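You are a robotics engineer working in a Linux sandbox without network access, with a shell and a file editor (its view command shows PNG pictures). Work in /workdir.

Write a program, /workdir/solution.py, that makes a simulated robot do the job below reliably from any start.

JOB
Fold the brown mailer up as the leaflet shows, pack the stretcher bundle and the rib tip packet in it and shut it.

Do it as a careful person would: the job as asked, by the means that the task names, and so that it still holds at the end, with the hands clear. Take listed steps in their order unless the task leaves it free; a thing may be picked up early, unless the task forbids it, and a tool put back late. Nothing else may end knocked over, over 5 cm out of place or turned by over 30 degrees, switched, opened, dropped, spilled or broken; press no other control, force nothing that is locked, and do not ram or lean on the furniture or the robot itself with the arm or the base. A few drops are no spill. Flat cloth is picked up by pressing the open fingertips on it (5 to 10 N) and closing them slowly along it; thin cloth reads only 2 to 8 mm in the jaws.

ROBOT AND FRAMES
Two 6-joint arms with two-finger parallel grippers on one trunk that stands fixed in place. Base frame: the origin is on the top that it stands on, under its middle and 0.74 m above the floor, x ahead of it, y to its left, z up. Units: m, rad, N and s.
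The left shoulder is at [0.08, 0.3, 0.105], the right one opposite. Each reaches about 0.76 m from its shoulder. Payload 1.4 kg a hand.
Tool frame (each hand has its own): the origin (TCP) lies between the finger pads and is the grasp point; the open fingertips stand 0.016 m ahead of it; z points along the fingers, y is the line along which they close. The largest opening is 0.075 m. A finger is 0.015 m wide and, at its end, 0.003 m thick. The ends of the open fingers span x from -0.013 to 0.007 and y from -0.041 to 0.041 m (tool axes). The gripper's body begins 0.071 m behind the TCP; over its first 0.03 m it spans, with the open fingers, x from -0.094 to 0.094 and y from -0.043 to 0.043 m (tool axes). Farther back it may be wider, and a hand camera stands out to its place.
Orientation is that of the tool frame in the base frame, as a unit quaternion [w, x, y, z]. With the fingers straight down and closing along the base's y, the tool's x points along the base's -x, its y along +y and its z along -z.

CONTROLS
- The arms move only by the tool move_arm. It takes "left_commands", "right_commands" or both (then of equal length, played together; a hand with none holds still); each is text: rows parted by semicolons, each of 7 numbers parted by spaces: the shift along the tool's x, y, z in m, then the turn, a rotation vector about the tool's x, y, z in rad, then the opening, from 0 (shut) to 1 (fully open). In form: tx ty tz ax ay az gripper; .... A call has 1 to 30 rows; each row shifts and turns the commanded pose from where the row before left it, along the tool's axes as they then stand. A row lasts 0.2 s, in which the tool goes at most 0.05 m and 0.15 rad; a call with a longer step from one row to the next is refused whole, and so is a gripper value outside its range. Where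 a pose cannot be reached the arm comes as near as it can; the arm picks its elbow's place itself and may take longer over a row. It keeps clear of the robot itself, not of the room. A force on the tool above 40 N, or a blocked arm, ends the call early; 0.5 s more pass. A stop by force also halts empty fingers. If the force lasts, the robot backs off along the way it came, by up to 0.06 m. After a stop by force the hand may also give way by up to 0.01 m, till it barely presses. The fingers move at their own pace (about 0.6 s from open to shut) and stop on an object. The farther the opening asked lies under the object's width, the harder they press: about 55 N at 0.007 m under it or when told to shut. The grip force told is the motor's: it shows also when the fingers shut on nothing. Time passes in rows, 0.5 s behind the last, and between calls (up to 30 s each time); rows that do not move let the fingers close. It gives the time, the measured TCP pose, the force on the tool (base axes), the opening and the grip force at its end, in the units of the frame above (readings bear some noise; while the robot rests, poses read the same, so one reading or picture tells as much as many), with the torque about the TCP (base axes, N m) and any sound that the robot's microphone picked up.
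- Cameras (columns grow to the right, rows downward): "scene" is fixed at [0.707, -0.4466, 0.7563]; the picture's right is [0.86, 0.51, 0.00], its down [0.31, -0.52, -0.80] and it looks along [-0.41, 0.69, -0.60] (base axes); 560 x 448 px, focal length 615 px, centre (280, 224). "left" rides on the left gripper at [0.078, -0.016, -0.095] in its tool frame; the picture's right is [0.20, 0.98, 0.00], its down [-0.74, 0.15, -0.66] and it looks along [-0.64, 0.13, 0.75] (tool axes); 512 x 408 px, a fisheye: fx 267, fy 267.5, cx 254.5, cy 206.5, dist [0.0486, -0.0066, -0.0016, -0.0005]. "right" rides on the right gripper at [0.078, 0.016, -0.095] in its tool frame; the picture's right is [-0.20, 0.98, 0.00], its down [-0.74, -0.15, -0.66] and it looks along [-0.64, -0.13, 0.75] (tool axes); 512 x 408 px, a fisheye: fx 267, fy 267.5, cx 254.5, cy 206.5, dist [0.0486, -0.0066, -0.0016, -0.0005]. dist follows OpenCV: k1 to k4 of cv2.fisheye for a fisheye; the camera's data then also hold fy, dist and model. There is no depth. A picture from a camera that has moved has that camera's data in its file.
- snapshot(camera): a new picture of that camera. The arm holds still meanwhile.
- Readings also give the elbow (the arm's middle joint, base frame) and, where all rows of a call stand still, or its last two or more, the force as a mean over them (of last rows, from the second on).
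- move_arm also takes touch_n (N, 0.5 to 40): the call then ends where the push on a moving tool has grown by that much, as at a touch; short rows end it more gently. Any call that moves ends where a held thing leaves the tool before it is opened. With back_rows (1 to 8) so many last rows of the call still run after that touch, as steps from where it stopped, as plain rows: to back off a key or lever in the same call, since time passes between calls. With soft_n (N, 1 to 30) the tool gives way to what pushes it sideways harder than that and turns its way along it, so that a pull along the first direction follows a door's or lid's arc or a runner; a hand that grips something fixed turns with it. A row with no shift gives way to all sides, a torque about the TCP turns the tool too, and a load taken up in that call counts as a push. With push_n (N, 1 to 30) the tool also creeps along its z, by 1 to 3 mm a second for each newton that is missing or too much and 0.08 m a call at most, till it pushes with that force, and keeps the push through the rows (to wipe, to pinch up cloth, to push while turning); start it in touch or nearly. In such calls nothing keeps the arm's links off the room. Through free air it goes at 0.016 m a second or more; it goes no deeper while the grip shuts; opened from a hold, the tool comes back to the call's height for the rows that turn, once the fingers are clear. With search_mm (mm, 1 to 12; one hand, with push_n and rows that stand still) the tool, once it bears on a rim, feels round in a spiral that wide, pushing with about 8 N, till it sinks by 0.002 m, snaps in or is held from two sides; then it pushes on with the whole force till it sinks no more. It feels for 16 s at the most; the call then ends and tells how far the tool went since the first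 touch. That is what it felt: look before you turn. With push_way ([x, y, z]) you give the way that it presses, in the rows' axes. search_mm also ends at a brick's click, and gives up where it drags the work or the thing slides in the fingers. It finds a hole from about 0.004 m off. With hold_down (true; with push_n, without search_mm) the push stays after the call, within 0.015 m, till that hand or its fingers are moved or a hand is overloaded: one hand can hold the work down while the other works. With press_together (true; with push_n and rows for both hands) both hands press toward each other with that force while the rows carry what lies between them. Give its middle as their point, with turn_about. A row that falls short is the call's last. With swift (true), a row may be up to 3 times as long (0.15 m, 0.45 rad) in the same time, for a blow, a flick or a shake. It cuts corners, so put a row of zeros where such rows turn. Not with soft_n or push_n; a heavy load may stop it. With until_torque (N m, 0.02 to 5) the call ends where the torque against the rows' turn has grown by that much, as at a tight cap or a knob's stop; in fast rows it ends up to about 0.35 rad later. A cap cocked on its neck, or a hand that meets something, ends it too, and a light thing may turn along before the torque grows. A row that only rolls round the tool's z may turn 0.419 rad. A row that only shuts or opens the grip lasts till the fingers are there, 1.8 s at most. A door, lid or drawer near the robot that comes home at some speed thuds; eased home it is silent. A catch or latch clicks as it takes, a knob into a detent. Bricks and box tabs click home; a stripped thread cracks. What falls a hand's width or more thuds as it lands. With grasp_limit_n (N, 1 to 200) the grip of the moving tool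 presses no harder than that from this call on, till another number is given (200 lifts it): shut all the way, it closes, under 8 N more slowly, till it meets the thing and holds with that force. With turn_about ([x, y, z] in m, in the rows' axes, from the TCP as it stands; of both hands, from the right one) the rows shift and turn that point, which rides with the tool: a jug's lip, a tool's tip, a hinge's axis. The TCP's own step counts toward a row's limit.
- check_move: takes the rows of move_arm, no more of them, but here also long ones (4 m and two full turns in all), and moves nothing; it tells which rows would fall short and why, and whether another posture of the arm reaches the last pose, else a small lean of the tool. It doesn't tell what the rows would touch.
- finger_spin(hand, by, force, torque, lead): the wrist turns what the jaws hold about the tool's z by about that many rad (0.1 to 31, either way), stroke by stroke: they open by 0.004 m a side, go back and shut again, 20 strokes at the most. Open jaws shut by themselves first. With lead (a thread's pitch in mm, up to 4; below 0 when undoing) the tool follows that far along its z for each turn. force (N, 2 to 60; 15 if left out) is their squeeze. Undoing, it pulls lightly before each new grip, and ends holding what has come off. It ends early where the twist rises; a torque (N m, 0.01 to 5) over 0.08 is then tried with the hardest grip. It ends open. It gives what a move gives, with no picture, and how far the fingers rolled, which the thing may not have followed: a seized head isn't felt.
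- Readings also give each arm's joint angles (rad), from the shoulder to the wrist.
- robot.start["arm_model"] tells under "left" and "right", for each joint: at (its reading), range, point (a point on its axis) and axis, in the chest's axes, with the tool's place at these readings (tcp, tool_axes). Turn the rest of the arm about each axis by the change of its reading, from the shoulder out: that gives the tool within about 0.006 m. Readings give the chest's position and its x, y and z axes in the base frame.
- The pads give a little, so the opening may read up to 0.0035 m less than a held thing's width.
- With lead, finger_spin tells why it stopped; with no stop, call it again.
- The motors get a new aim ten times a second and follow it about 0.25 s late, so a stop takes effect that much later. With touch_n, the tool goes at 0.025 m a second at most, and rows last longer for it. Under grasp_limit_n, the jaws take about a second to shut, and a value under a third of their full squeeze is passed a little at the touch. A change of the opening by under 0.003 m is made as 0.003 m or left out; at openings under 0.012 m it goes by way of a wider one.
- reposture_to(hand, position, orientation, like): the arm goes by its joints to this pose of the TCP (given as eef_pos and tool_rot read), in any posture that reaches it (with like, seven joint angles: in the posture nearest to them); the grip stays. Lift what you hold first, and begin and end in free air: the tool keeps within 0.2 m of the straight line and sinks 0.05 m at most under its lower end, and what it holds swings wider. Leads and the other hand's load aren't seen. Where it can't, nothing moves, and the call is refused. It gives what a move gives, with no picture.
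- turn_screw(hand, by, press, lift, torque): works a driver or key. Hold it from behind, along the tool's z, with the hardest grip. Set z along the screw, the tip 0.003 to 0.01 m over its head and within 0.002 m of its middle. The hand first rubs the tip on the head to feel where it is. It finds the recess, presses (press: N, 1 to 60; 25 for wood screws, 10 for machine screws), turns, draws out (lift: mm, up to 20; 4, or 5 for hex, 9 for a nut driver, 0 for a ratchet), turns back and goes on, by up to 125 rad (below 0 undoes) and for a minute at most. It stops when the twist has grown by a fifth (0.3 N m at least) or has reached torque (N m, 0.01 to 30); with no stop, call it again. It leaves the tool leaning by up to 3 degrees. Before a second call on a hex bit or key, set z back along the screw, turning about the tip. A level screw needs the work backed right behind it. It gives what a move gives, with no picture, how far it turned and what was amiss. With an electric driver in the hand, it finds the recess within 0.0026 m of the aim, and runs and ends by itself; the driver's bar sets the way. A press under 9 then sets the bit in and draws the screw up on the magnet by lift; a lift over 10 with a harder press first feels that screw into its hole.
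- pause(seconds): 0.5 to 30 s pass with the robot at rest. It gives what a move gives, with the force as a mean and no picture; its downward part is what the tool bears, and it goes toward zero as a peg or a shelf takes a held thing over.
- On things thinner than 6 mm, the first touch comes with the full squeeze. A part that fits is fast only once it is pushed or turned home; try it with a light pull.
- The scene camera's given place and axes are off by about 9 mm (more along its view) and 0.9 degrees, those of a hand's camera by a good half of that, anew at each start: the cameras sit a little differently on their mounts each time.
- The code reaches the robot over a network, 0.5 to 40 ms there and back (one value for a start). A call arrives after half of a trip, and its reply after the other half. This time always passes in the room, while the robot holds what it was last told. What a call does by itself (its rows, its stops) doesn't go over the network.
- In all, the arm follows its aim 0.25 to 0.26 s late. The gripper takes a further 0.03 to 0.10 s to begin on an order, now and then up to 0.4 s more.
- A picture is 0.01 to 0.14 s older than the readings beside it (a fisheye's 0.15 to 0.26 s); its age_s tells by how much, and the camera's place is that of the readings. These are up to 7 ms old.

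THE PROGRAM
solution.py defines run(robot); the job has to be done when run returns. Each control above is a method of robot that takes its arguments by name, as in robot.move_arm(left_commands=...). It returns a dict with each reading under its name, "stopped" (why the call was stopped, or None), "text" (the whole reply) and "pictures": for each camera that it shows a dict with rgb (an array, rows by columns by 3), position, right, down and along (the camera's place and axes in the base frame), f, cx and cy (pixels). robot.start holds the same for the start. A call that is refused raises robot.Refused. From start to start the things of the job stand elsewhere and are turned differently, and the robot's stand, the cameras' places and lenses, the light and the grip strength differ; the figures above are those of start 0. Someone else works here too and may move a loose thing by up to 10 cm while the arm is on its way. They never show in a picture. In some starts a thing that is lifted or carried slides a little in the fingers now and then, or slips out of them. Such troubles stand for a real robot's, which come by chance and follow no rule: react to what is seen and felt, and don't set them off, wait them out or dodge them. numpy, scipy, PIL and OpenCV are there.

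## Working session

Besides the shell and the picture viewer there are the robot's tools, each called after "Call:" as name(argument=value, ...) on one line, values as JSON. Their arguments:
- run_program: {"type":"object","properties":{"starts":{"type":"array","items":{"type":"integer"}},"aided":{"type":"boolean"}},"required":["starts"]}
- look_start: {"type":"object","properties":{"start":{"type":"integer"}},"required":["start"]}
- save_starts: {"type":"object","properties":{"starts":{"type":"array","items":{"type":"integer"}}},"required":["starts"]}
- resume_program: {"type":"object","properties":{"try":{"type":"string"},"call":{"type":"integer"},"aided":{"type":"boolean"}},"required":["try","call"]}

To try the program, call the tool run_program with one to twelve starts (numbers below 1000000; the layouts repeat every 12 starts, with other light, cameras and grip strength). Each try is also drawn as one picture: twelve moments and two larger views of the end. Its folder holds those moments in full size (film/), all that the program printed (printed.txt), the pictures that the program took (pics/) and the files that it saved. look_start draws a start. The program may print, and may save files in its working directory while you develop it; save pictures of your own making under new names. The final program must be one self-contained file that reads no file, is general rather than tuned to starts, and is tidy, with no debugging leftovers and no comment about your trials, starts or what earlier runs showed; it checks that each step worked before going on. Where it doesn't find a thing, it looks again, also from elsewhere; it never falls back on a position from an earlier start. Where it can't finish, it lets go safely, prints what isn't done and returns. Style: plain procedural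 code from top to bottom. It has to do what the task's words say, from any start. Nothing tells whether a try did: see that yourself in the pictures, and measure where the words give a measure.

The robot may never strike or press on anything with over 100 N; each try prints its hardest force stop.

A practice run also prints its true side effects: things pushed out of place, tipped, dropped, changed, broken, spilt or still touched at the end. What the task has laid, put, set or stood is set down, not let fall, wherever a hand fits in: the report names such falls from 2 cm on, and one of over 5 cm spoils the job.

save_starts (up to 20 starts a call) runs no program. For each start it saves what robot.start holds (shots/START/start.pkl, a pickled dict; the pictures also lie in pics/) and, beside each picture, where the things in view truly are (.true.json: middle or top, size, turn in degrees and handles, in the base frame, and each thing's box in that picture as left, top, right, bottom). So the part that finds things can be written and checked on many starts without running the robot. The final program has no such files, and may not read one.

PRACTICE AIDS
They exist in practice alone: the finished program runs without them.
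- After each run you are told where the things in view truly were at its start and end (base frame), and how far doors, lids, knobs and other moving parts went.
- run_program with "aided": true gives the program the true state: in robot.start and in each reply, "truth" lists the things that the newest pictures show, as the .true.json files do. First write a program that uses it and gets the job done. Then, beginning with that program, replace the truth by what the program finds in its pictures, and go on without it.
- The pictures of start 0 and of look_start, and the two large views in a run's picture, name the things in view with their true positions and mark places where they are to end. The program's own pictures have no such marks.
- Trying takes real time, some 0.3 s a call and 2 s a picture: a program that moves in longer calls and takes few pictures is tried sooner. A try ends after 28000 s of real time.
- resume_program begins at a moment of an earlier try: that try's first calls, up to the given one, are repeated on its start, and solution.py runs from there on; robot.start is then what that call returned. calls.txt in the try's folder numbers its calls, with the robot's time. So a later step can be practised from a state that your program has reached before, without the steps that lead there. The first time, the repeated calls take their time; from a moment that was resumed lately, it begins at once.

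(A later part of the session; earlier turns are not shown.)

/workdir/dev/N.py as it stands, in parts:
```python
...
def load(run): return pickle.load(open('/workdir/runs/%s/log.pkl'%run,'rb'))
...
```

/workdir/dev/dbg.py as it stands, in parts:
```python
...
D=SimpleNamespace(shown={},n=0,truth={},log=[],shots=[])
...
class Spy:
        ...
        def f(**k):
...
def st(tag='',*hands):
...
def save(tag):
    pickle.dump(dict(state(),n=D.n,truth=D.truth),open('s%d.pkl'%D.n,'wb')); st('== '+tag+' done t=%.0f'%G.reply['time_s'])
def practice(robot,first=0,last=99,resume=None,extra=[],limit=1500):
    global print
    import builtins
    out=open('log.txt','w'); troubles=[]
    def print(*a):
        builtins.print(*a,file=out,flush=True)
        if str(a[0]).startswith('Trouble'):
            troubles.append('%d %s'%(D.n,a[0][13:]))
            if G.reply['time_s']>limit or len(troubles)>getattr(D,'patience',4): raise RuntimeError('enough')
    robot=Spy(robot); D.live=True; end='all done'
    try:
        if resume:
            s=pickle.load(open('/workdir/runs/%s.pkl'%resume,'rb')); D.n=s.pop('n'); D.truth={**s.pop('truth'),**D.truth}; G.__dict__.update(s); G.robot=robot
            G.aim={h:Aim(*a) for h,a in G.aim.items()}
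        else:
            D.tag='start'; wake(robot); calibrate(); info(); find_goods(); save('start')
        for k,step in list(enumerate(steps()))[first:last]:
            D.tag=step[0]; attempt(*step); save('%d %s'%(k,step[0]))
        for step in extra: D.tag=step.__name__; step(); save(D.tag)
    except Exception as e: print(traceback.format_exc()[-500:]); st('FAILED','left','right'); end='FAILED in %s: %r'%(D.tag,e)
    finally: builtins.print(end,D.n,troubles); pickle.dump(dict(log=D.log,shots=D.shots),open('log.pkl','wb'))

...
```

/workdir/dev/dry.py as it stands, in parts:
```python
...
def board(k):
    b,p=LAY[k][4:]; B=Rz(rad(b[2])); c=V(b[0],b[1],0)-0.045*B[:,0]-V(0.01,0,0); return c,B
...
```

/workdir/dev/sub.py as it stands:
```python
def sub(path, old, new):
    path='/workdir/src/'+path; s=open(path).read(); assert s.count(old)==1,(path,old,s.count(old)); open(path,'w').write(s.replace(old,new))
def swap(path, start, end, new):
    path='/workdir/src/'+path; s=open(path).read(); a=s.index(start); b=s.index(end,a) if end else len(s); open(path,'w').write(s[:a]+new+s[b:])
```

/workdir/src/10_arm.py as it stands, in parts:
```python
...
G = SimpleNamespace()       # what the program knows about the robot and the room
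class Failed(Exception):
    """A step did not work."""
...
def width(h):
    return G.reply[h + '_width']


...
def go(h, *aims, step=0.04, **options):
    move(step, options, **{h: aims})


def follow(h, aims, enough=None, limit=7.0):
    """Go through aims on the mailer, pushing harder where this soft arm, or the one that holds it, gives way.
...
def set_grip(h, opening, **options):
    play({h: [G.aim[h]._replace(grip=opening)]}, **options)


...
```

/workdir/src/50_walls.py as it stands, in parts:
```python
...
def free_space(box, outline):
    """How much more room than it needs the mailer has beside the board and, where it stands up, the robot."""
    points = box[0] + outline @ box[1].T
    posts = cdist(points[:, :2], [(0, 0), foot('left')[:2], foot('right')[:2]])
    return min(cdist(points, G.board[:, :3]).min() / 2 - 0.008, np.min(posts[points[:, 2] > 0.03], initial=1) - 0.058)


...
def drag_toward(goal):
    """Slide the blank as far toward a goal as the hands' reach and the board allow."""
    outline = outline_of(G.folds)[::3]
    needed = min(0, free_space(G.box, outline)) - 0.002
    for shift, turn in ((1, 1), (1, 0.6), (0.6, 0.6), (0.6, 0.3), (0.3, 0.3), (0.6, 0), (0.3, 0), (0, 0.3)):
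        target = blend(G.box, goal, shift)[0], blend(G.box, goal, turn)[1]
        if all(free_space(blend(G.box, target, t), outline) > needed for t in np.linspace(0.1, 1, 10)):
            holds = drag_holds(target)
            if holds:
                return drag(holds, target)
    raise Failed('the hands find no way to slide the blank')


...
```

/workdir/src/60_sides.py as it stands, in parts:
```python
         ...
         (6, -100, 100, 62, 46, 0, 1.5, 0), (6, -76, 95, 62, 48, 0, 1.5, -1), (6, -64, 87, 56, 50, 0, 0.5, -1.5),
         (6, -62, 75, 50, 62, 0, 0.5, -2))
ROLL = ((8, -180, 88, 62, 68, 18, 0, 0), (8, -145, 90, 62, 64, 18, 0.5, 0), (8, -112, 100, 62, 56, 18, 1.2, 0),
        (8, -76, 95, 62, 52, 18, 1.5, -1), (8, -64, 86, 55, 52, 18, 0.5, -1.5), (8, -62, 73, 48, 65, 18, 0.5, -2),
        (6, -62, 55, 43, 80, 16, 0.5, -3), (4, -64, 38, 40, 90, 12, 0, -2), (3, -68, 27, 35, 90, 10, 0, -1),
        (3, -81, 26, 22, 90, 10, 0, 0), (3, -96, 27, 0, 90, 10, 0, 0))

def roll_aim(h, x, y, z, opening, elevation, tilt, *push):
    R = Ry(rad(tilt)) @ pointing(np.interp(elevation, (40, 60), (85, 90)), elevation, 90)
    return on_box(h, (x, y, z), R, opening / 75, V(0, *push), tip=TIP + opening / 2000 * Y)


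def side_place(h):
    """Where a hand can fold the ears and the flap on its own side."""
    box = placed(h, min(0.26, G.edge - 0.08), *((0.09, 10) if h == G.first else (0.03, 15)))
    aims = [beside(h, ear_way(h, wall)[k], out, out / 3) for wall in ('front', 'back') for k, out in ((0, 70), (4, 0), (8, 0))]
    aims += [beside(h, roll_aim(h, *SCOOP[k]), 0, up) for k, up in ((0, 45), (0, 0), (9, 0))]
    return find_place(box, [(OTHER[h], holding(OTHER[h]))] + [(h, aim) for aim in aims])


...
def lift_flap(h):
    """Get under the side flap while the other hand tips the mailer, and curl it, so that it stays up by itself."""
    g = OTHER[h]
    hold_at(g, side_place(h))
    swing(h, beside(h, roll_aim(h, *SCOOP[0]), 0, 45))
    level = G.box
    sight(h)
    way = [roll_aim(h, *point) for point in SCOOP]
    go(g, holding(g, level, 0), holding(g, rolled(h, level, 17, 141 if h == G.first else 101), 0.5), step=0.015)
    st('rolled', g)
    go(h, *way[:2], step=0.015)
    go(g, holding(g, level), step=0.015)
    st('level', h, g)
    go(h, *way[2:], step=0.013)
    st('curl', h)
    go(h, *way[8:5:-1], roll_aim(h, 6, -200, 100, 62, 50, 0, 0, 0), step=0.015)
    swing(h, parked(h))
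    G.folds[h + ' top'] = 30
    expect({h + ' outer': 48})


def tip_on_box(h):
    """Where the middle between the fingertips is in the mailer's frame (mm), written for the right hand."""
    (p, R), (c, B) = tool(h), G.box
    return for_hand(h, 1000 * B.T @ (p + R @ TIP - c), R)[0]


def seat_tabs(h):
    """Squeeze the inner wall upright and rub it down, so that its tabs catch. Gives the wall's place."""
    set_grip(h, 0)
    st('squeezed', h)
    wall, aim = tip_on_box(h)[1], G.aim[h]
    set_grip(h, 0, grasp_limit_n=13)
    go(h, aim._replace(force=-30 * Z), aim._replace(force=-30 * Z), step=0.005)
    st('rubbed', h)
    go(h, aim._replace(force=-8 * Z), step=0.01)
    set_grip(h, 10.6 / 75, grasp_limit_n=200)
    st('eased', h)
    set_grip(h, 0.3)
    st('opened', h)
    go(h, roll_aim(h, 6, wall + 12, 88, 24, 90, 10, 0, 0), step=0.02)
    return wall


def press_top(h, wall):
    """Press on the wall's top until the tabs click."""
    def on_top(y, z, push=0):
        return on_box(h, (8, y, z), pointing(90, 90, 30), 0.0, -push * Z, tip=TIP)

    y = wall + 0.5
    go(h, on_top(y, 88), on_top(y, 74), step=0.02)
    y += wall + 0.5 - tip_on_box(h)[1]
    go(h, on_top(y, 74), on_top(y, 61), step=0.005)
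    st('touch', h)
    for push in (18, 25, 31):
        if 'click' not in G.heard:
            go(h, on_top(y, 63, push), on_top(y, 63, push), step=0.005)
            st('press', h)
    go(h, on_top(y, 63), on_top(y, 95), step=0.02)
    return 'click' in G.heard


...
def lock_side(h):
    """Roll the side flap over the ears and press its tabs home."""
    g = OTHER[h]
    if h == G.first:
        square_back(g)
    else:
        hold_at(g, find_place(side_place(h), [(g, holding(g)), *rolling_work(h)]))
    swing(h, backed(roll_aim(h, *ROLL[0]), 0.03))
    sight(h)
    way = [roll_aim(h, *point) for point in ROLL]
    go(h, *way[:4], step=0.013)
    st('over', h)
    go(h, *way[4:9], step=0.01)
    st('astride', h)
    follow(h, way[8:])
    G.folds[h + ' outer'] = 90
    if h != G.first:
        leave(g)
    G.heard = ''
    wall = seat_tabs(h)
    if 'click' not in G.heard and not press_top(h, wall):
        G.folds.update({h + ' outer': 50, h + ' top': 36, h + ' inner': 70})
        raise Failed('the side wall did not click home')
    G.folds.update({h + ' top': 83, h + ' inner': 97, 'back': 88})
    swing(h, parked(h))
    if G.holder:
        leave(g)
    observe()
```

```bash
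cd /workdir/dev; python3 - <<'E'
from sub import *
W='50_walls.py'
sub(W,"    return min(cdist(points, G.board[:, :3]).min() / 2 - 0.008, np.min(posts[points[:, 2] > 0.03], initial=1) - 0.058)",
"    return min(np.interp(cdist(points, G.board[:, :3]).min(), (0, 0.012, 0.02), (-0.03, -0.002, 0)),\n               np.min(posts[points[:, 2] > 0.03], initial=1) - 0.058)")
sub(W,"needed = min(0, free_space(G.box, outline)) - 0.002","needed = free_space(G.box, outline) - 0.002")
S='60_sides.py'
sub(S,"for k, out in ((0, 70), (4, 0), (8, 0))]","for k, out in ((0, 70), (0, 0), (4, 70), (4, 0), (8, 0))]")
sub(S,"for k, up in ((0, 45), (0, 0), (9, 0))]","for k, up in ((0, 45), (0, 0), (9, 0), (-1, 0))]")
sub(S,"         (6, -62, 75, 50, 62, 0, 0.5, -2))\nROLL","         (6, -62, 75, 50, 62, 0, 0.5, -2), (6, -190, 100, 62, 52, 0, 0, 0))\nROLL")
sub(S,"go(h, *way[2:], step=0.013)","go(h, *way[2:-1], step=0.013)")
sub(S,"go(h, *way[8:5:-1], roll_aim(h, 6, -200, 100, 62, 50, 0, 0, 0), step=0.015)","go(h, *way[8:5:-1], way[-1], step=0.015)")
E
python3 dry.py 12 0 1 5 10 2>&1 | cut -c1-900
```

```text
layout 0 edge 0.39 
   the left side wall: room 12(l:swing) 
   places: ['left side wall 0,0,10:-22']
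layout 1 edge 0.295 
   the left side wall: room 10(r:leave)
   the right flap: room -5(r:lift_flap)
   the right side wall: room 11(r:lock_side)
   the tuck flap: room 9(r:leave)
   the right wing: room 8(r:swing) 
   places: ['front wall 0,-20,0:-20', 'back wall 10,-20,-10:-30', 'left ears 10,-40,-10:-64', 'left flap 10,-50,-10:-63', 'left side wall 10,-70,5:-71', 'right ears 10,-60,-5:-72', 'right flap 10,-60,-5:-72', 'right side wall 10,-60,-5:-72', 'right side wall 10,0,-10:-34', 'rib tip packet 0,-30,0:-30', 'stretcher bundle 0,-30,0:-30', 'tuck flap 10,-20,-10:-55', 'right wing 10,-20,-5:-69', 'left wing 0,-40,0:-40']
layout 5 edge 0.308 
   the rib tip packet: room 3(l:run_layout) 
   places: ['back wall 10,0,0:-10', 'right flap 10,0,0:-12', 'right side wall 10,10,-5:-17', 'left side wall 0,0,5:-10']
layout 10 edge 0.345 
   the back wall: hand-board 3(l:fold_back) 
   places: ['back wall 10,-40,5:-57', 'left ears 10,-40,-10:-46', 'left flap 10,-40,-10:-46', 'right ears 0,-40,-5:-41', 'right flap 0,-40,-5:-41', 'right side wall 0,-40,-5:-41', 'right side wall 0,0,-10:-20', 'rib tip packet 0,-10,0:-10', 'stretcher bundle 0,-10,0:-10', 'tuck flap 0,-10,0:-10', 'right wing 0,-10,-5:-14', 'left wing 0,-20,0:-20']
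```

```bash
cd /workdir/dev; python3 - <<'E'
from sub import *
S='60_sides.py'
swap(S,"        (6, -62, 55, 43, 80, 16","\n\n\ndef roll_aim","""        (6, -62, 55, 43, 80, 15, 0.5, -3), (4, -64, 38, 40, 90, 10, 0, -2), (3, -68, 28, 35, 90, 7, 0, -1),
        (3, -81, 28, 22, 90, 7, 0, 0), (3, -96, 31, 0, 90, 7, 0, 0))""")
swap(S,'def seat_tabs(','def press_top(','''def squeeze(h):
    """Squeeze the inner wall upright. Its tabs scrape over the floor and stick, so the grip is eased and renewed."""
    go(h, roll_aim(h, *ROLL[-1]), step=0.01)
    for _ in range(8):
        set_grip(h, 0, grasp_limit_n=200)
        st('squeezed %.0fN' % G.reply[h + '_gripper_force'], h)
        if width(h) < 0.0105:
            return
        set_grip(h, 0, grasp_limit_n=8)
        st('eased %.0fN' % G.reply[h + '_gripper_force'], h)
    raise Failed('the inner wall does not come upright')


def seat_tabs(h):
    """Rub the inner wall down, so that its tabs catch. Gives the wall's place."""
    wall = tip_on_box(h)[1]
    aim = roll_aim(h, 3, wall, 28, 0, 90, 7, 0, 0)
    set_grip(h, 0, grasp_limit_n=13)
    go(h, aim._replace(force=-30 * Z), aim._replace(force=-30 * Z), step=0.005)
    st('rubbed', h)
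    go(h, aim._replace(force=-8 * Z), step=0.01)
    set_grip(h, 10.6 / 75, grasp_limit_n=200)
    st('eased', h)
    set_grip(h, 0.3)
    st('opened', h)
    go(h, roll_aim(h, 6, wall + 12, 88, 24, 90, 7, 0, 0), step=0.02)
    return wall


''')
sub(S,"    follow(h, way[8:])\n","    follow(h, way[8:10])\n    save('astride')  # dbg\n")
sub(S,"    G.heard = ''\n    wall = seat_tabs(h)","    G.heard = ''\n    squeeze(h)\n    wall = seat_tabs(h)")
s=open('dbg.py').read()
s=s.replace("        if resume:\n","""        if resume:
            if '*' in resume:
                import glob
                resume=[f[14:-4] for f in sorted(glob.glob('/workdir/runs/%s.pkl'%resume)) for r in [pickle.load(open(f,'rb'))['reply']] if abs(r['time_s']-robot.start['time_s'])<0.3 and np.allclose(r['left_eef_pos']+r['right_eef_pos'],list(robot.start['left_eef_pos'])+list(robot.start['right_eef_pos']),atol=2e-3)][-1]; print('resume',resume)
""")
open('dbg.py','w').write(s)
E
cat > x1.py <<'E'
def run(robot): practice(robot,4,5,resume='073_start*/s*')
D.patience=0
E
./mk dev/x1.py; grep -h "== 3" ../runs/073_start{27,35,30}/log.txt | cut -c1-40
```

```text
166 == 3 the right flap done t=439 box 2
169 == 3 the right flap done t=439 box 2
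141 == 3 the right flap done t=378 box 2
```

Call:
resume_program(try="073_start27", call=166, aided=true)

```text
start 27: the program ran to its end; ended at 500 s after 32 calls; force stops 0; side effects: none; picture: runs/074_start27/film.png
truly, at the start (base frame, m): brown mailer middle [0.202, 0.228, 0.002], turned 82.0 degrees; stretcher bundle middle [0.144, 0.534, 0.018], turned -124.0 degrees; brown mailer inside top [0.198, 0.228, 0.003], turned 82.0 degrees; rib tip packet middle [0.228, 0.649, 0.019], turned 147.0 degrees; brown mailer right front ear middle [0.302, 0.337, 0.002], turned to -0.0 degrees (shut 90.0, open 0.0); brown mailer front wall middle [0.286, 0.216, 0.002], turned to 0.0 degrees (shut 90.0, open 0.0); brown mailer right outer wall middle [0.22, 0.359, 0.002], turned to -0.0 degrees (shut 90.0, open 0.0); brown mailer right wall top middle [0.225, 0.394, 0.002], turned to 0.0 degrees (shut 90.0, open 0.0); brown mailer right inner wall middle [0.229, 0.428, 0.002], turned to 0.0 degrees (shut 90.0, open 0.0); brown mailer left front ear middle [0.269, 0.096, 0.002], turned to -0.0 degrees (shut 90.0, open 0.0); brown mailer right back ear middle [0.135, 0.36, 0.002], turned to 0.0 degrees (shut 90.0, open 0.0); brown mailer back wall middle [0.117, 0.24, 0.002], turned to -0.0 degrees (shut 90.0, open 0.0); brown mailer left outer wall middle [0.184, 0.097, 0.002], turned to -0.0 degrees (shut 90.0, open 0.0); brown mailer left wall top middle [0.179, 0.062, 0.002], turned to 0.0 degrees (shut 90.0, open 0.0); brown mailer left back ear middle [0.102, 0.119, 0.002], turned to 0.0 degrees (shut 90.0, open 0.0); brown mailer left inner wall middle [0.174, 0.028, 0.002], turned to 0.0 degrees (shut 90.0, open 0.0)
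truly, at the end (base frame, m): brown mailer middle [0.289, 0.031, 0.002], turned 62.0 degrees; stretcher bundle middle [0.144, 0.534, 0.018], turned -124.0 degrees; brown mailer inside top [0.286, 0.033, 0.003], turned 62.0 degrees; rib tip packet middle [0.228, 0.649, 0.019], turned 147.0 degrees; goods board middle [0.17, 0.57, 0.005], turned 144.0 degrees; brown mailer right inner wall middle [0.384, 0.209, 0.004], turned to 1.2 degrees (shut 90.0, open 0.0); brown mailer right lid wing middle [0.289, 0.159, 0.117], turned to -1.3 degrees (shut 90.0, open 0.0); brown mailer right back ear middle [0.297, 0.164, 0.032], turned to -0.7 degrees (shut 90.0, open 0.0); brown mailer right wall top middle [0.368, 0.179, 0.002], turned to 1.2 degrees (shut 90.0, open 0.0); brown mailer right outer wall middle [0.351, 0.148, 0.002], turned to 0.5 degrees (shut 90.0, open 0.0); brown mailer right front ear middle [0.399, 0.11, 0.031], turned to -11.8 degrees (shut 90.0, open 0.0)
truly, parts that move: brown mailer right front ear turns from 90 (shut) to 0 (open) degrees: -0 at the start, -28.2 to 0.1 on the way, -11.8 at the end; brown mailer front wall turns from 90 (shut) to 0 (open) degrees: 0 at the start, -2.4 to 148.5 on the way, 87.8 at the end; brown mailer right outer wall turns from 90 (shut) to 0 (open) degrees: -0 at the start, -0.6 to 11.6 on the way, 0.5 at the end; brown mailer right wall top turns from 90 (shut) to 0 (open) degrees: 0 at the start, 0 to 8.6 on the way, 1.2 at the end; brown mailer right inner wall turns from 90 (shut) to 0 (open) degrees: 0 at the start, 0 to 4.9 on the way, 1.2 at the end; brown mailer left front ear turns from 90 (shut) to 0 (open) degrees: -0 at the start, -28.2 to 172 on the way, 89.5 at the end; brown mailer right back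 ear turns from 90 (shut) to 0 (open) degrees: 0 at the start, -1.4 to 4.1 on the way, -0.7 at the end; brown mailer back wall turns from 90 (shut) to 0 (open) degrees: -0 at the start, -0.1 to 142.9 on the way, 87.6 at the end
all done 198 []
```

Call:
resume_program(try="073_start35", call=169, aided=true)

```text
start 35: the program ran to its end; ended at 498 s after 32 calls; force stops 0; side effects: none; picture: runs/075_start35/film.png
truly, at the start (base frame, m): brown mailer middle [0.242, 0.194, 0.002], turned 78.0 degrees; stretcher bundle middle [0.154, 0.603, 0.018], turned 115.0 degrees; brown mailer inside top [0.238, 0.195, 0.003], turned 78.0 degrees; rib tip packet middle [0.21, 0.471, 0.019], turned 26.0 degrees; goods board middle [0.172, 0.561, 0.005], turned 23.0 degrees; white tray middle [-0.195, 0.615, 0.015], turned 90.0 degrees; buffer spring middle [0.05, 0.975, 0.022], turned 90.0 degrees; short shaft middle [-0.015, 0.975, 0.097], turned 90.0 degrees; red rosette middle [0.115, 0.975, 0.021], turned 90.0 degrees; brown mailer right lid wing middle [0.1, 0.34, 0.002], turned to 0.0 degrees (shut 90.0, open 0.0); brown mailer right inner wall middle [0.285, 0.391, 0.002], turned to 0.0 degrees (shut 90.0, open 0.0); peg board middle [0.05, 1.005, 0.02], turned 90.0 degrees; brown mailer right back ear middle [0.186, 0.33, 0.002], turned to 0.0 degrees (shut 90.0, open 0.0); brown mailer left inner wall middle [0.199, -0.003, 0.002], turned to 0.0 degrees (shut 90.0, open 0.0); brown mailer right wall top middle [0.278, 0.357, 0.002], turned to 0.0 degrees (shut 90.0, open 0.0); square blue handle middle [0.115, 1.035, 0.037], turned 90.0 degrees
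truly, at the end (base frame, m): brown mailer middle [0.272, 0.042, 0.002], turned 60.0 degrees; stretcher bundle middle [0.154, 0.603, 0.018], turned 115.0 degrees; brown mailer inside top [0.269, 0.044, 0.003], turned 60.0 degrees; rib tip packet middle [0.21, 0.471, 0.019], turned 26.0 degrees; goods board middle [0.172, 0.561, 0.005], turned 23.0 degrees; brown mailer right inner wall middle [0.373, 0.216, 0.004], turned to 1.1 degrees (shut 90.0, open 0.0); brown mailer right lid wing middle [0.275, 0.17, 0.117], turned to -1.3 degrees (shut 90.0, open 0.0); brown mailer right back ear middle [0.284, 0.175, 0.032], turned to -1.2 degrees (shut 90.0, open 0.0); brown mailer right wall top middle [0.356, 0.187, 0.002], turned to 1.1 degrees (shut 90.0, open 0.0); brown mailer right outer wall middle [0.338, 0.156, 0.002], turned to 0.5 degrees (shut 90.0, open 0.0); brown mailer right front ear middle [0.385, 0.116, 0.031], turned to -12.7 degrees (shut 90.0, open 0.0); brown mailer lid middle [0.22, 0.072, 0.117], turned to -0.9 degrees (shut 90.0, open 0.0); brown mailer tuck flap middle [0.215, 0.075, 0.197], turned to 0.1 degrees (shut 90.0, open 0.0)
truly, parts that move: brown mailer right lid wing turns from 90 (shut) to 0 (open) degrees: 0 at the start, -1.4 to 1.4 on the way, -1.3 at the end; brown mailer right inner wall turns from 90 (shut) to 0 (open) degrees: 0 at the start, 0 to 4.8 on the way, 1.1 at the end; brown mailer right back ear turns from 90 (shut) to 0 (open) degrees: 0 at the start, -2.2 to 4.4 on the way, -1.2 at the end; brown mailer left inner wall turns from 90 (shut) to 0 (open) degrees: 0 at the start, 0 to 110.6 on the way, 96.9 at the end; brown mailer right wall top turns from 90 (shut) to 0 (open) degrees: 0 at the start, 0 to 8.8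 on the way, 1.1 at the end; brown mailer right outer wall turns from 90 (shut) to 0 (open) degrees: -0 at the start, -0.6 to 11.5 on the way, 0.5 at the end; brown mailer right front ear turns from 90 (shut) to 0 (open) degrees: -0 at the start, -26.5 to -0 on the way, -12.7 at the end; brown mailer back wall turns from 90 (shut) to 0 (open) degrees: -0 at the start, -0.3 to 143.3 on the way, 87.1 at the end
all done 201 []
```

```bash
cd /workdir/runs; ls -lt --time-style=full-iso | head -4; for d in $(ls -d 074* 075*); do echo "## $d"; cut -c1-200 $d/log.txt | sed 's/ dq.*//; s/ box [-0-9,]* th [-0-9]*//; s/ [0-9]*deg//g' | awk '/over/ {p=1} p'; done
```

```text
total 356
drwxr-xr-x 4 agent agent 4096 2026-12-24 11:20:22.273196881 +0000 075_start35
drwxr-xr-x 4 agent agent 4096 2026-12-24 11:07:21.261231955 +0000 074_start27
drwxr-xr-x 4 agent agent 4096 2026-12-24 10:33:16.089323801 +0000 073_start26
## 074_start27
182 over |Rbe=89 Row=89 Rwt=35 Riw=2 | r tip [   4 -101   80] err [ 3 -1  3] w61.9
183 astride |Row=90 Rwt=100 Riw=39 | r tip [  4 -80  35] err [2 5 6] w35.3
184 follow [0. 0. 0.] | | r tip [  4 -80  34] err [1 5 6] w35.3
185 follow [-0.6  0.1 -2.6] |Rfe=90 Riw=61 | r tip [  3 -88  30] err [0 4 2] w21.2
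185 == astride done t=481 |fw=89 bw=88? Lfe=-12? Rfe=90 Rbe=90 Row=90 Rwt=99 Riw=61
187 squeezed 53N |Rwt=70 Riw=110 | r tip [  4 -94  33] err [1 2 2] w8.5
  ! 189 heard click, click
189 rubbed |Rwt=82 Riw=98 | r tip [  4 -96  22] err [ 1 -2 -6] w9.2
191 eased |fw=87 | r tip [  5 -94  26] err [ 2  0 -2] w10.3
192 opened | | r tip [  5 -96  26] err [ 2 -2 -2] w22.1
   198 S 240/317 m0.01 moved 5 err [7 6 0] 1.1 Lfe+12
198 == 4 the right side wall done t=500 |fw=88? bw=88? Lfe=-12 Rfe=90? Rbe=90? Row=90? Rwt=82? Riw=97?
## 075_start35
185 over |Rbe=90 Row=90 Rwt=38 Riw=5 | r tip [   3 -101   80] err [1 0 3] w61.9
186 astride |Lbe=-2 Rwt=95 Riw=47 | r tip [ -1 -87  35] err [-3 -1  7] w35.3
187 follow [0. 0. 0.] | | r tip [ -1 -87  34] err [-3 -2  6] w35.3
188 follow [ 0.3  0.4 -2.6] |Rwt=93 Riw=67 | r tip [ -1 -93  31] err [-3 -1  3] w22.1
188 == astride done t=480 |fw=87 bw=84? Lfe=-13? Lbe=-2 Rfe=92 Rbe=90 Row=90 Rwt=93 Riw=67
190 squeezed 50N pitch -1 roll -1 |Rfe=90 Rwt=69 Riw=111 | r tip [  1 -98  35] err [-1 -2  4] w8.7
  ! 192 heard click, click
192 rubbed |Rwt=82 Riw=98 | r tip [   3 -101   23] err [ 0 -3 -5] w9.2
194 eased |fw=86 | r tip [  3 -98  27] err [ 0  0 -1] w10.4
195 opened | | r tip [  3 -99  26] err [ 0 -1 -2] w22.4
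   201 S 329/392 m0.02 moved 7 err [ 2 -2  0] 1.2 Lfe+13
201 == 4 the right side wall done t=498 |fw=88? bw=87? Lfe=-13 Rfe=90? Rbe=90? Row=90? Rwt=82? Riw=97?
```

```bash
cd /workdir; ls; ls dev src; wc -l src/*; cat dev/mk; cat dev/x0.py; cat dev/dbg.py
```

```text
__pycache__
dev
pics
runs
shots
solution.py
src
start0
dev:
L.py
N.py
aid.py
body.py
calib.pkl
dbg.py
dry.py
e1.py
e10.py
e11.py
e2.py
e3.py
e4.py
e5.py
e6.py
e7.py
e8.py
e9.py
geo.py
geo2.py
hinge.py
lib0.py
mk
mk.sh
mont.py
probe_rows.pkl
r2.py
r3.py
r4.py
r5.py
r6.py
r7.py
r8.py
rect.py
replay.py
s1.py
s2.py
s3.py
s4.py
src_070
src_073
sub.py
t1.py
t2.py
t3.py
t4.py
t5.py
t6.py
t7.py
tab.py
tr.py
u1.py
u10.py
u11.py
u12.py
u13.py
u14.py
u15.py
u16.py
u2.py
u3.py
u4.py
u5.py
u6.py
u7.py
u8.py
u9.py
v1.py
v10.py
v2.py
v3.py
v4.py
v5.py
v6.py
v7.py
v8.py
v9.py
vis0.py
vis1.py
w1.py
w10.py
w11.py
w12.py
w2.py
w3.py
w4.py
w5.py
w6.py
w7.py
w8.py
w9.py
x0.py
x1.py
x2.py
y1.py
y2.py
y3.py
z1.py
z2.py

src:
10_arm.py
20_box.py
30_see.py
40_start.py
50_walls.py
60_sides.py
70_goods.py
80_lid.py
85_steps.py
  385 src/10_arm.py
  111 src/20_box.py
  330 src/30_see.py
  117 src/40_start.py
  251 src/50_walls.py
  233 src/60_sides.py
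  174 src/70_goods.py
  140 src/80_lid.py
   58 src/85_steps.py
 1799 total
#!/bin/bash
# practice build: src + dbg + experiment file
cd /workdir; cat src/[1-8]*.py dev/dbg.py "$@" > solution.py; python3 -m py_compile solution.py
def linger():
    G.reply=G.robot.pause(seconds=30); look('scene')
def run(robot): practice(robot,extra=[linger])
D.patience=2
# ---- practice wrapper (never in the final program)
import pickle, traceback
D=SimpleNamespace(shown={},n=0,truth={},log=[],shots=[])
SHORT={'front':'fw','back':'bw','lid':'l','tuck':'lt','front ear':'fe','back ear':'be','outer':'ow','top':'wt','inner':'iw','wing':'lw'}
LONG={'front':'front wall','back':'back wall','lid':'lid','tuck':'tuck flap','front ear':'front ear','back ear':'back ear','outer':'outer wall','top':'wall top','inner':'inner wall','wing':'lid wing'}
def tname(k):
    s,_,r=k.partition(' ')
    return 'brown mailer '+(OTHER[s]+' '+LONG[r] if s in SIDE else LONG.get(k,''))
def sname(k):
    s,_,r=k.partition(' '); return s[0].upper()+SHORT[r] if s in SIDE else SHORT[k]
def note(r):
    for t in r.get('truth') or []: D.truth[t['name']]=dict(t,n=D.n)
def strip(r): return {k:v for k,v in r.items() if k not in('pictures',)}
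class Spy:
    def __init__(s,r): s.r=r; s.start=r.start; s.Refused=r.Refused; note(r.start)
    def __getattr__(s,name):
        def f(**k):
            D.n+=1; r=getattr(s.r,name)(**k); note(r)
            if name=='snapshot':
                c=k['camera']; D.shots.append(dict(n=D.n,name=c,camera=r['pictures'][c],truth=dict(D.truth),state=state(),tag=getattr(D,'tag',''),obs=getattr(D,'obs',None)))
            else:
                D.log.append(dict(n=D.n,name=name,r=strip(r),command=dict(getattr(G,'command',{})),truth=dict(D.truth)))
                for kk,v in r.items():
                    if v and ('reach' in kk or kk=='stopped' or 'sound' in kk or 'heard' in kk): print('  !',D.n,kk,str(v)[:160])
            return r
        return f
def state(): return pickle.loads(pickle.dumps({k:(strip(v) if k=='reply' else {h:tuple(a) for h,a in v.items()} if k=='aim' else v) for k,v in G.__dict__.items() if k!='robot'}))
def true_box():
    m=D.truth['brown mailer']; R=Rz(rad(m['yaw']-90)); A=[];B=[]
    for k in ('front','back','lid','tuck','left outer','right outer','left top','right top','left inner','right inner'):
        t=D.truth.get(tname(k))
        if t and t.get('n')==m.get('n'): A.append(t['axis']); B.append(PANELS[k].axis)
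    if m['tilt']>0 and len(A)>1 and np.linalg.matrix_rank(np.array(B))>1: R=Rotation.align_vectors(A,B)[0].as_matrix()
    p=V(*m['centre'])-R@V(0,0,0.0015)+getattr(G,'dbg_shift',0)
    if m['centre'][2]<0.0025: p[2]=0
    return p,R
def true_folds(): return {k:D.truth[tname(k)]['now'] for k in PANELS if k!='bottom' and tname(k) in D.truth}
def use_truth(): G.box=true_box(); G.folds=true_folds()
def st(tag='',*hands):
    s='%d %s'%(D.n,tag)
    if D.truth:
        c,B=true_box(); s+=' box %d,%d,%d th %.0f'%(*(1000*c).round(),heading_of(B))+(' pitch %.0f roll %.0f'%(-deg(B[2,0]),deg(B[2,1])) if B[2,2]<0.9998 else '')+' |'
        s+=' '.join('%s=%.0f%s'%(sname(k),a,'?'*(D.truth[tname(k)].get('n',0)<D.n)) for k,a in true_folds().items() if abs(a)>1.5 and (tag.startswith('==') or tag=='FAILED' or abs(a-D.shown.get(k,0))>1.5))
        D.shown.update({k:a for k,a in true_folds().items() if abs(a-D.shown.get(k,0))>1.5})
    for h in hands:
        p,R=tool(h); c,B=G.box; a=G.aim[h]
        s+=' | %s tip %s err %s %.0fdeg w%.1f'%(h[0],(B.T@(p+R@TIP-c)*1000).round().astype(int),(B.T@(p-a.p)*1000).round().astype(int),deg(np.linalg.norm(turn_of(R@a.R.T))),1000*width(h))
    print(s)
def chk():
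    c,B=true_box(); print('   est err mm',((G.box[0]-c)*1000).round(1),'deg',deg(turn_of(G.box[1]@B.T)).round(1))
def dbg_good(name,h,hold,way,pose):
    print(name,h,hold,way,(1000*(pose[0]-D.truth[name]['centre']-G.dbg_shift)).round(1) if name in D.truth else '')
def info():
    G.dbg_shift=0
    if D.truth: chk(); G.dbg_shift=(G.box[0]-true_box()[0])*[1,1,0]
    print('edge',round(G.edge,3),G.first,[deg(G.offset[h]).round(1).tolist() for h in SIDE])
def save(tag):
    pickle.dump(dict(state(),n=D.n,truth=D.truth),open('s%d.pkl'%D.n,'wb')); st('== '+tag+' done t=%.0f'%G.reply['time_s'])
def practice(robot,first=0,last=99,resume=None,extra=[],limit=1500):
    global print
    import builtins
    out=open('log.txt','w'); troubles=[]
    def print(*a):
        builtins.print(*a,file=out,flush=True)
        if str(a[0]).startswith('Trouble'):
            troubles.append('%d %s'%(D.n,a[0][13:]))
            if G.reply['time_s']>limit or len(troubles)>getattr(D,'patience',4): raise RuntimeError('enough')
    robot=Spy(robot); D.live=True; end='all done'
    try:
        if resume:
            if '*' in resume:
                import glob
                resume=[f[14:-4] for f in sorted(glob.glob('/workdir/runs/%s.pkl'%resume)) for r in [pickle.load(open(f,'rb'))['reply']] if abs(r['time_s']-robot.start['time_s'])<0.3 and np.allclose(r['left_eef_pos']+r['right_eef_pos'],list(robot.start['left_eef_pos'])+list(robot.start['right_eef_pos']),atol=2e-3)][-1]; print('resume',resume)
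            s=pickle.load(open('/workdir/runs/%s.pkl'%resume,'rb')); D.n=s.pop('n'); D.truth={**s.pop('truth'),**D.truth}; G.__dict__.update(s); G.robot=robot
            G.aim={h:Aim(*a) for h,a in G.aim.items()}
        else:
            D.tag='start'; wake(robot); calibrate(); info(); find_goods(); save('start')
        for k,step in list(enumerate(steps()))[first:last]:
            D.tag=step[0]; attempt(*step); save('%d %s'%(k,step[0]))
        for step in extra: D.tag=step.__name__; step(); save(D.tag)
    except Exception as e: print(traceback.format_exc()[-500:]); st('FAILED','left','right'); end='FAILED in %s: %r'%(D.tag,e)
    finally: builtins.print(end,D.n,troubles); pickle.dump(dict(log=D.log,shots=D.shots),open('log.pkl','wb'))

_locate=locate
def locate(camera,names,tilted):
    """vision, compared with the truth"""
    D.obs=(camera,names,tilted); before=G.box
    f=_locate(camera,names,tilted); D.obs=None
    if not getattr(D,'live',False): return f
    s='   %d %s'%(D.n,camera[0].upper())+(' %d/%d m%.2f'%(f.support,f.traced,f.missing) if f else ' NOT FOUND '+' '.join('%d/%d m%.2f'%(f.support,f.traced,f.missing) for f in D.tries))
    if f: s+=' moved %.0f'%(1000*np.linalg.norm(G.box[0]-before[0]))
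    if f and D.truth:
        c,B=true_box(); F=true_folds()
        s+=' err %s %.1f '%(((G.box[0]-c)*1000).round().astype(int),deg(turn_of(G.box[1]@B.T))[2])+' '.join('%s%+.0f'%(sname(n),G.folds[n]-v) for n,v in F.items() if abs(G.folds[n]-v)>(3 if n in names else 9))
    if f and camera in SIDE: s+=' dq %s'%deg(f.offset).round(1)
    print(s); return f
```

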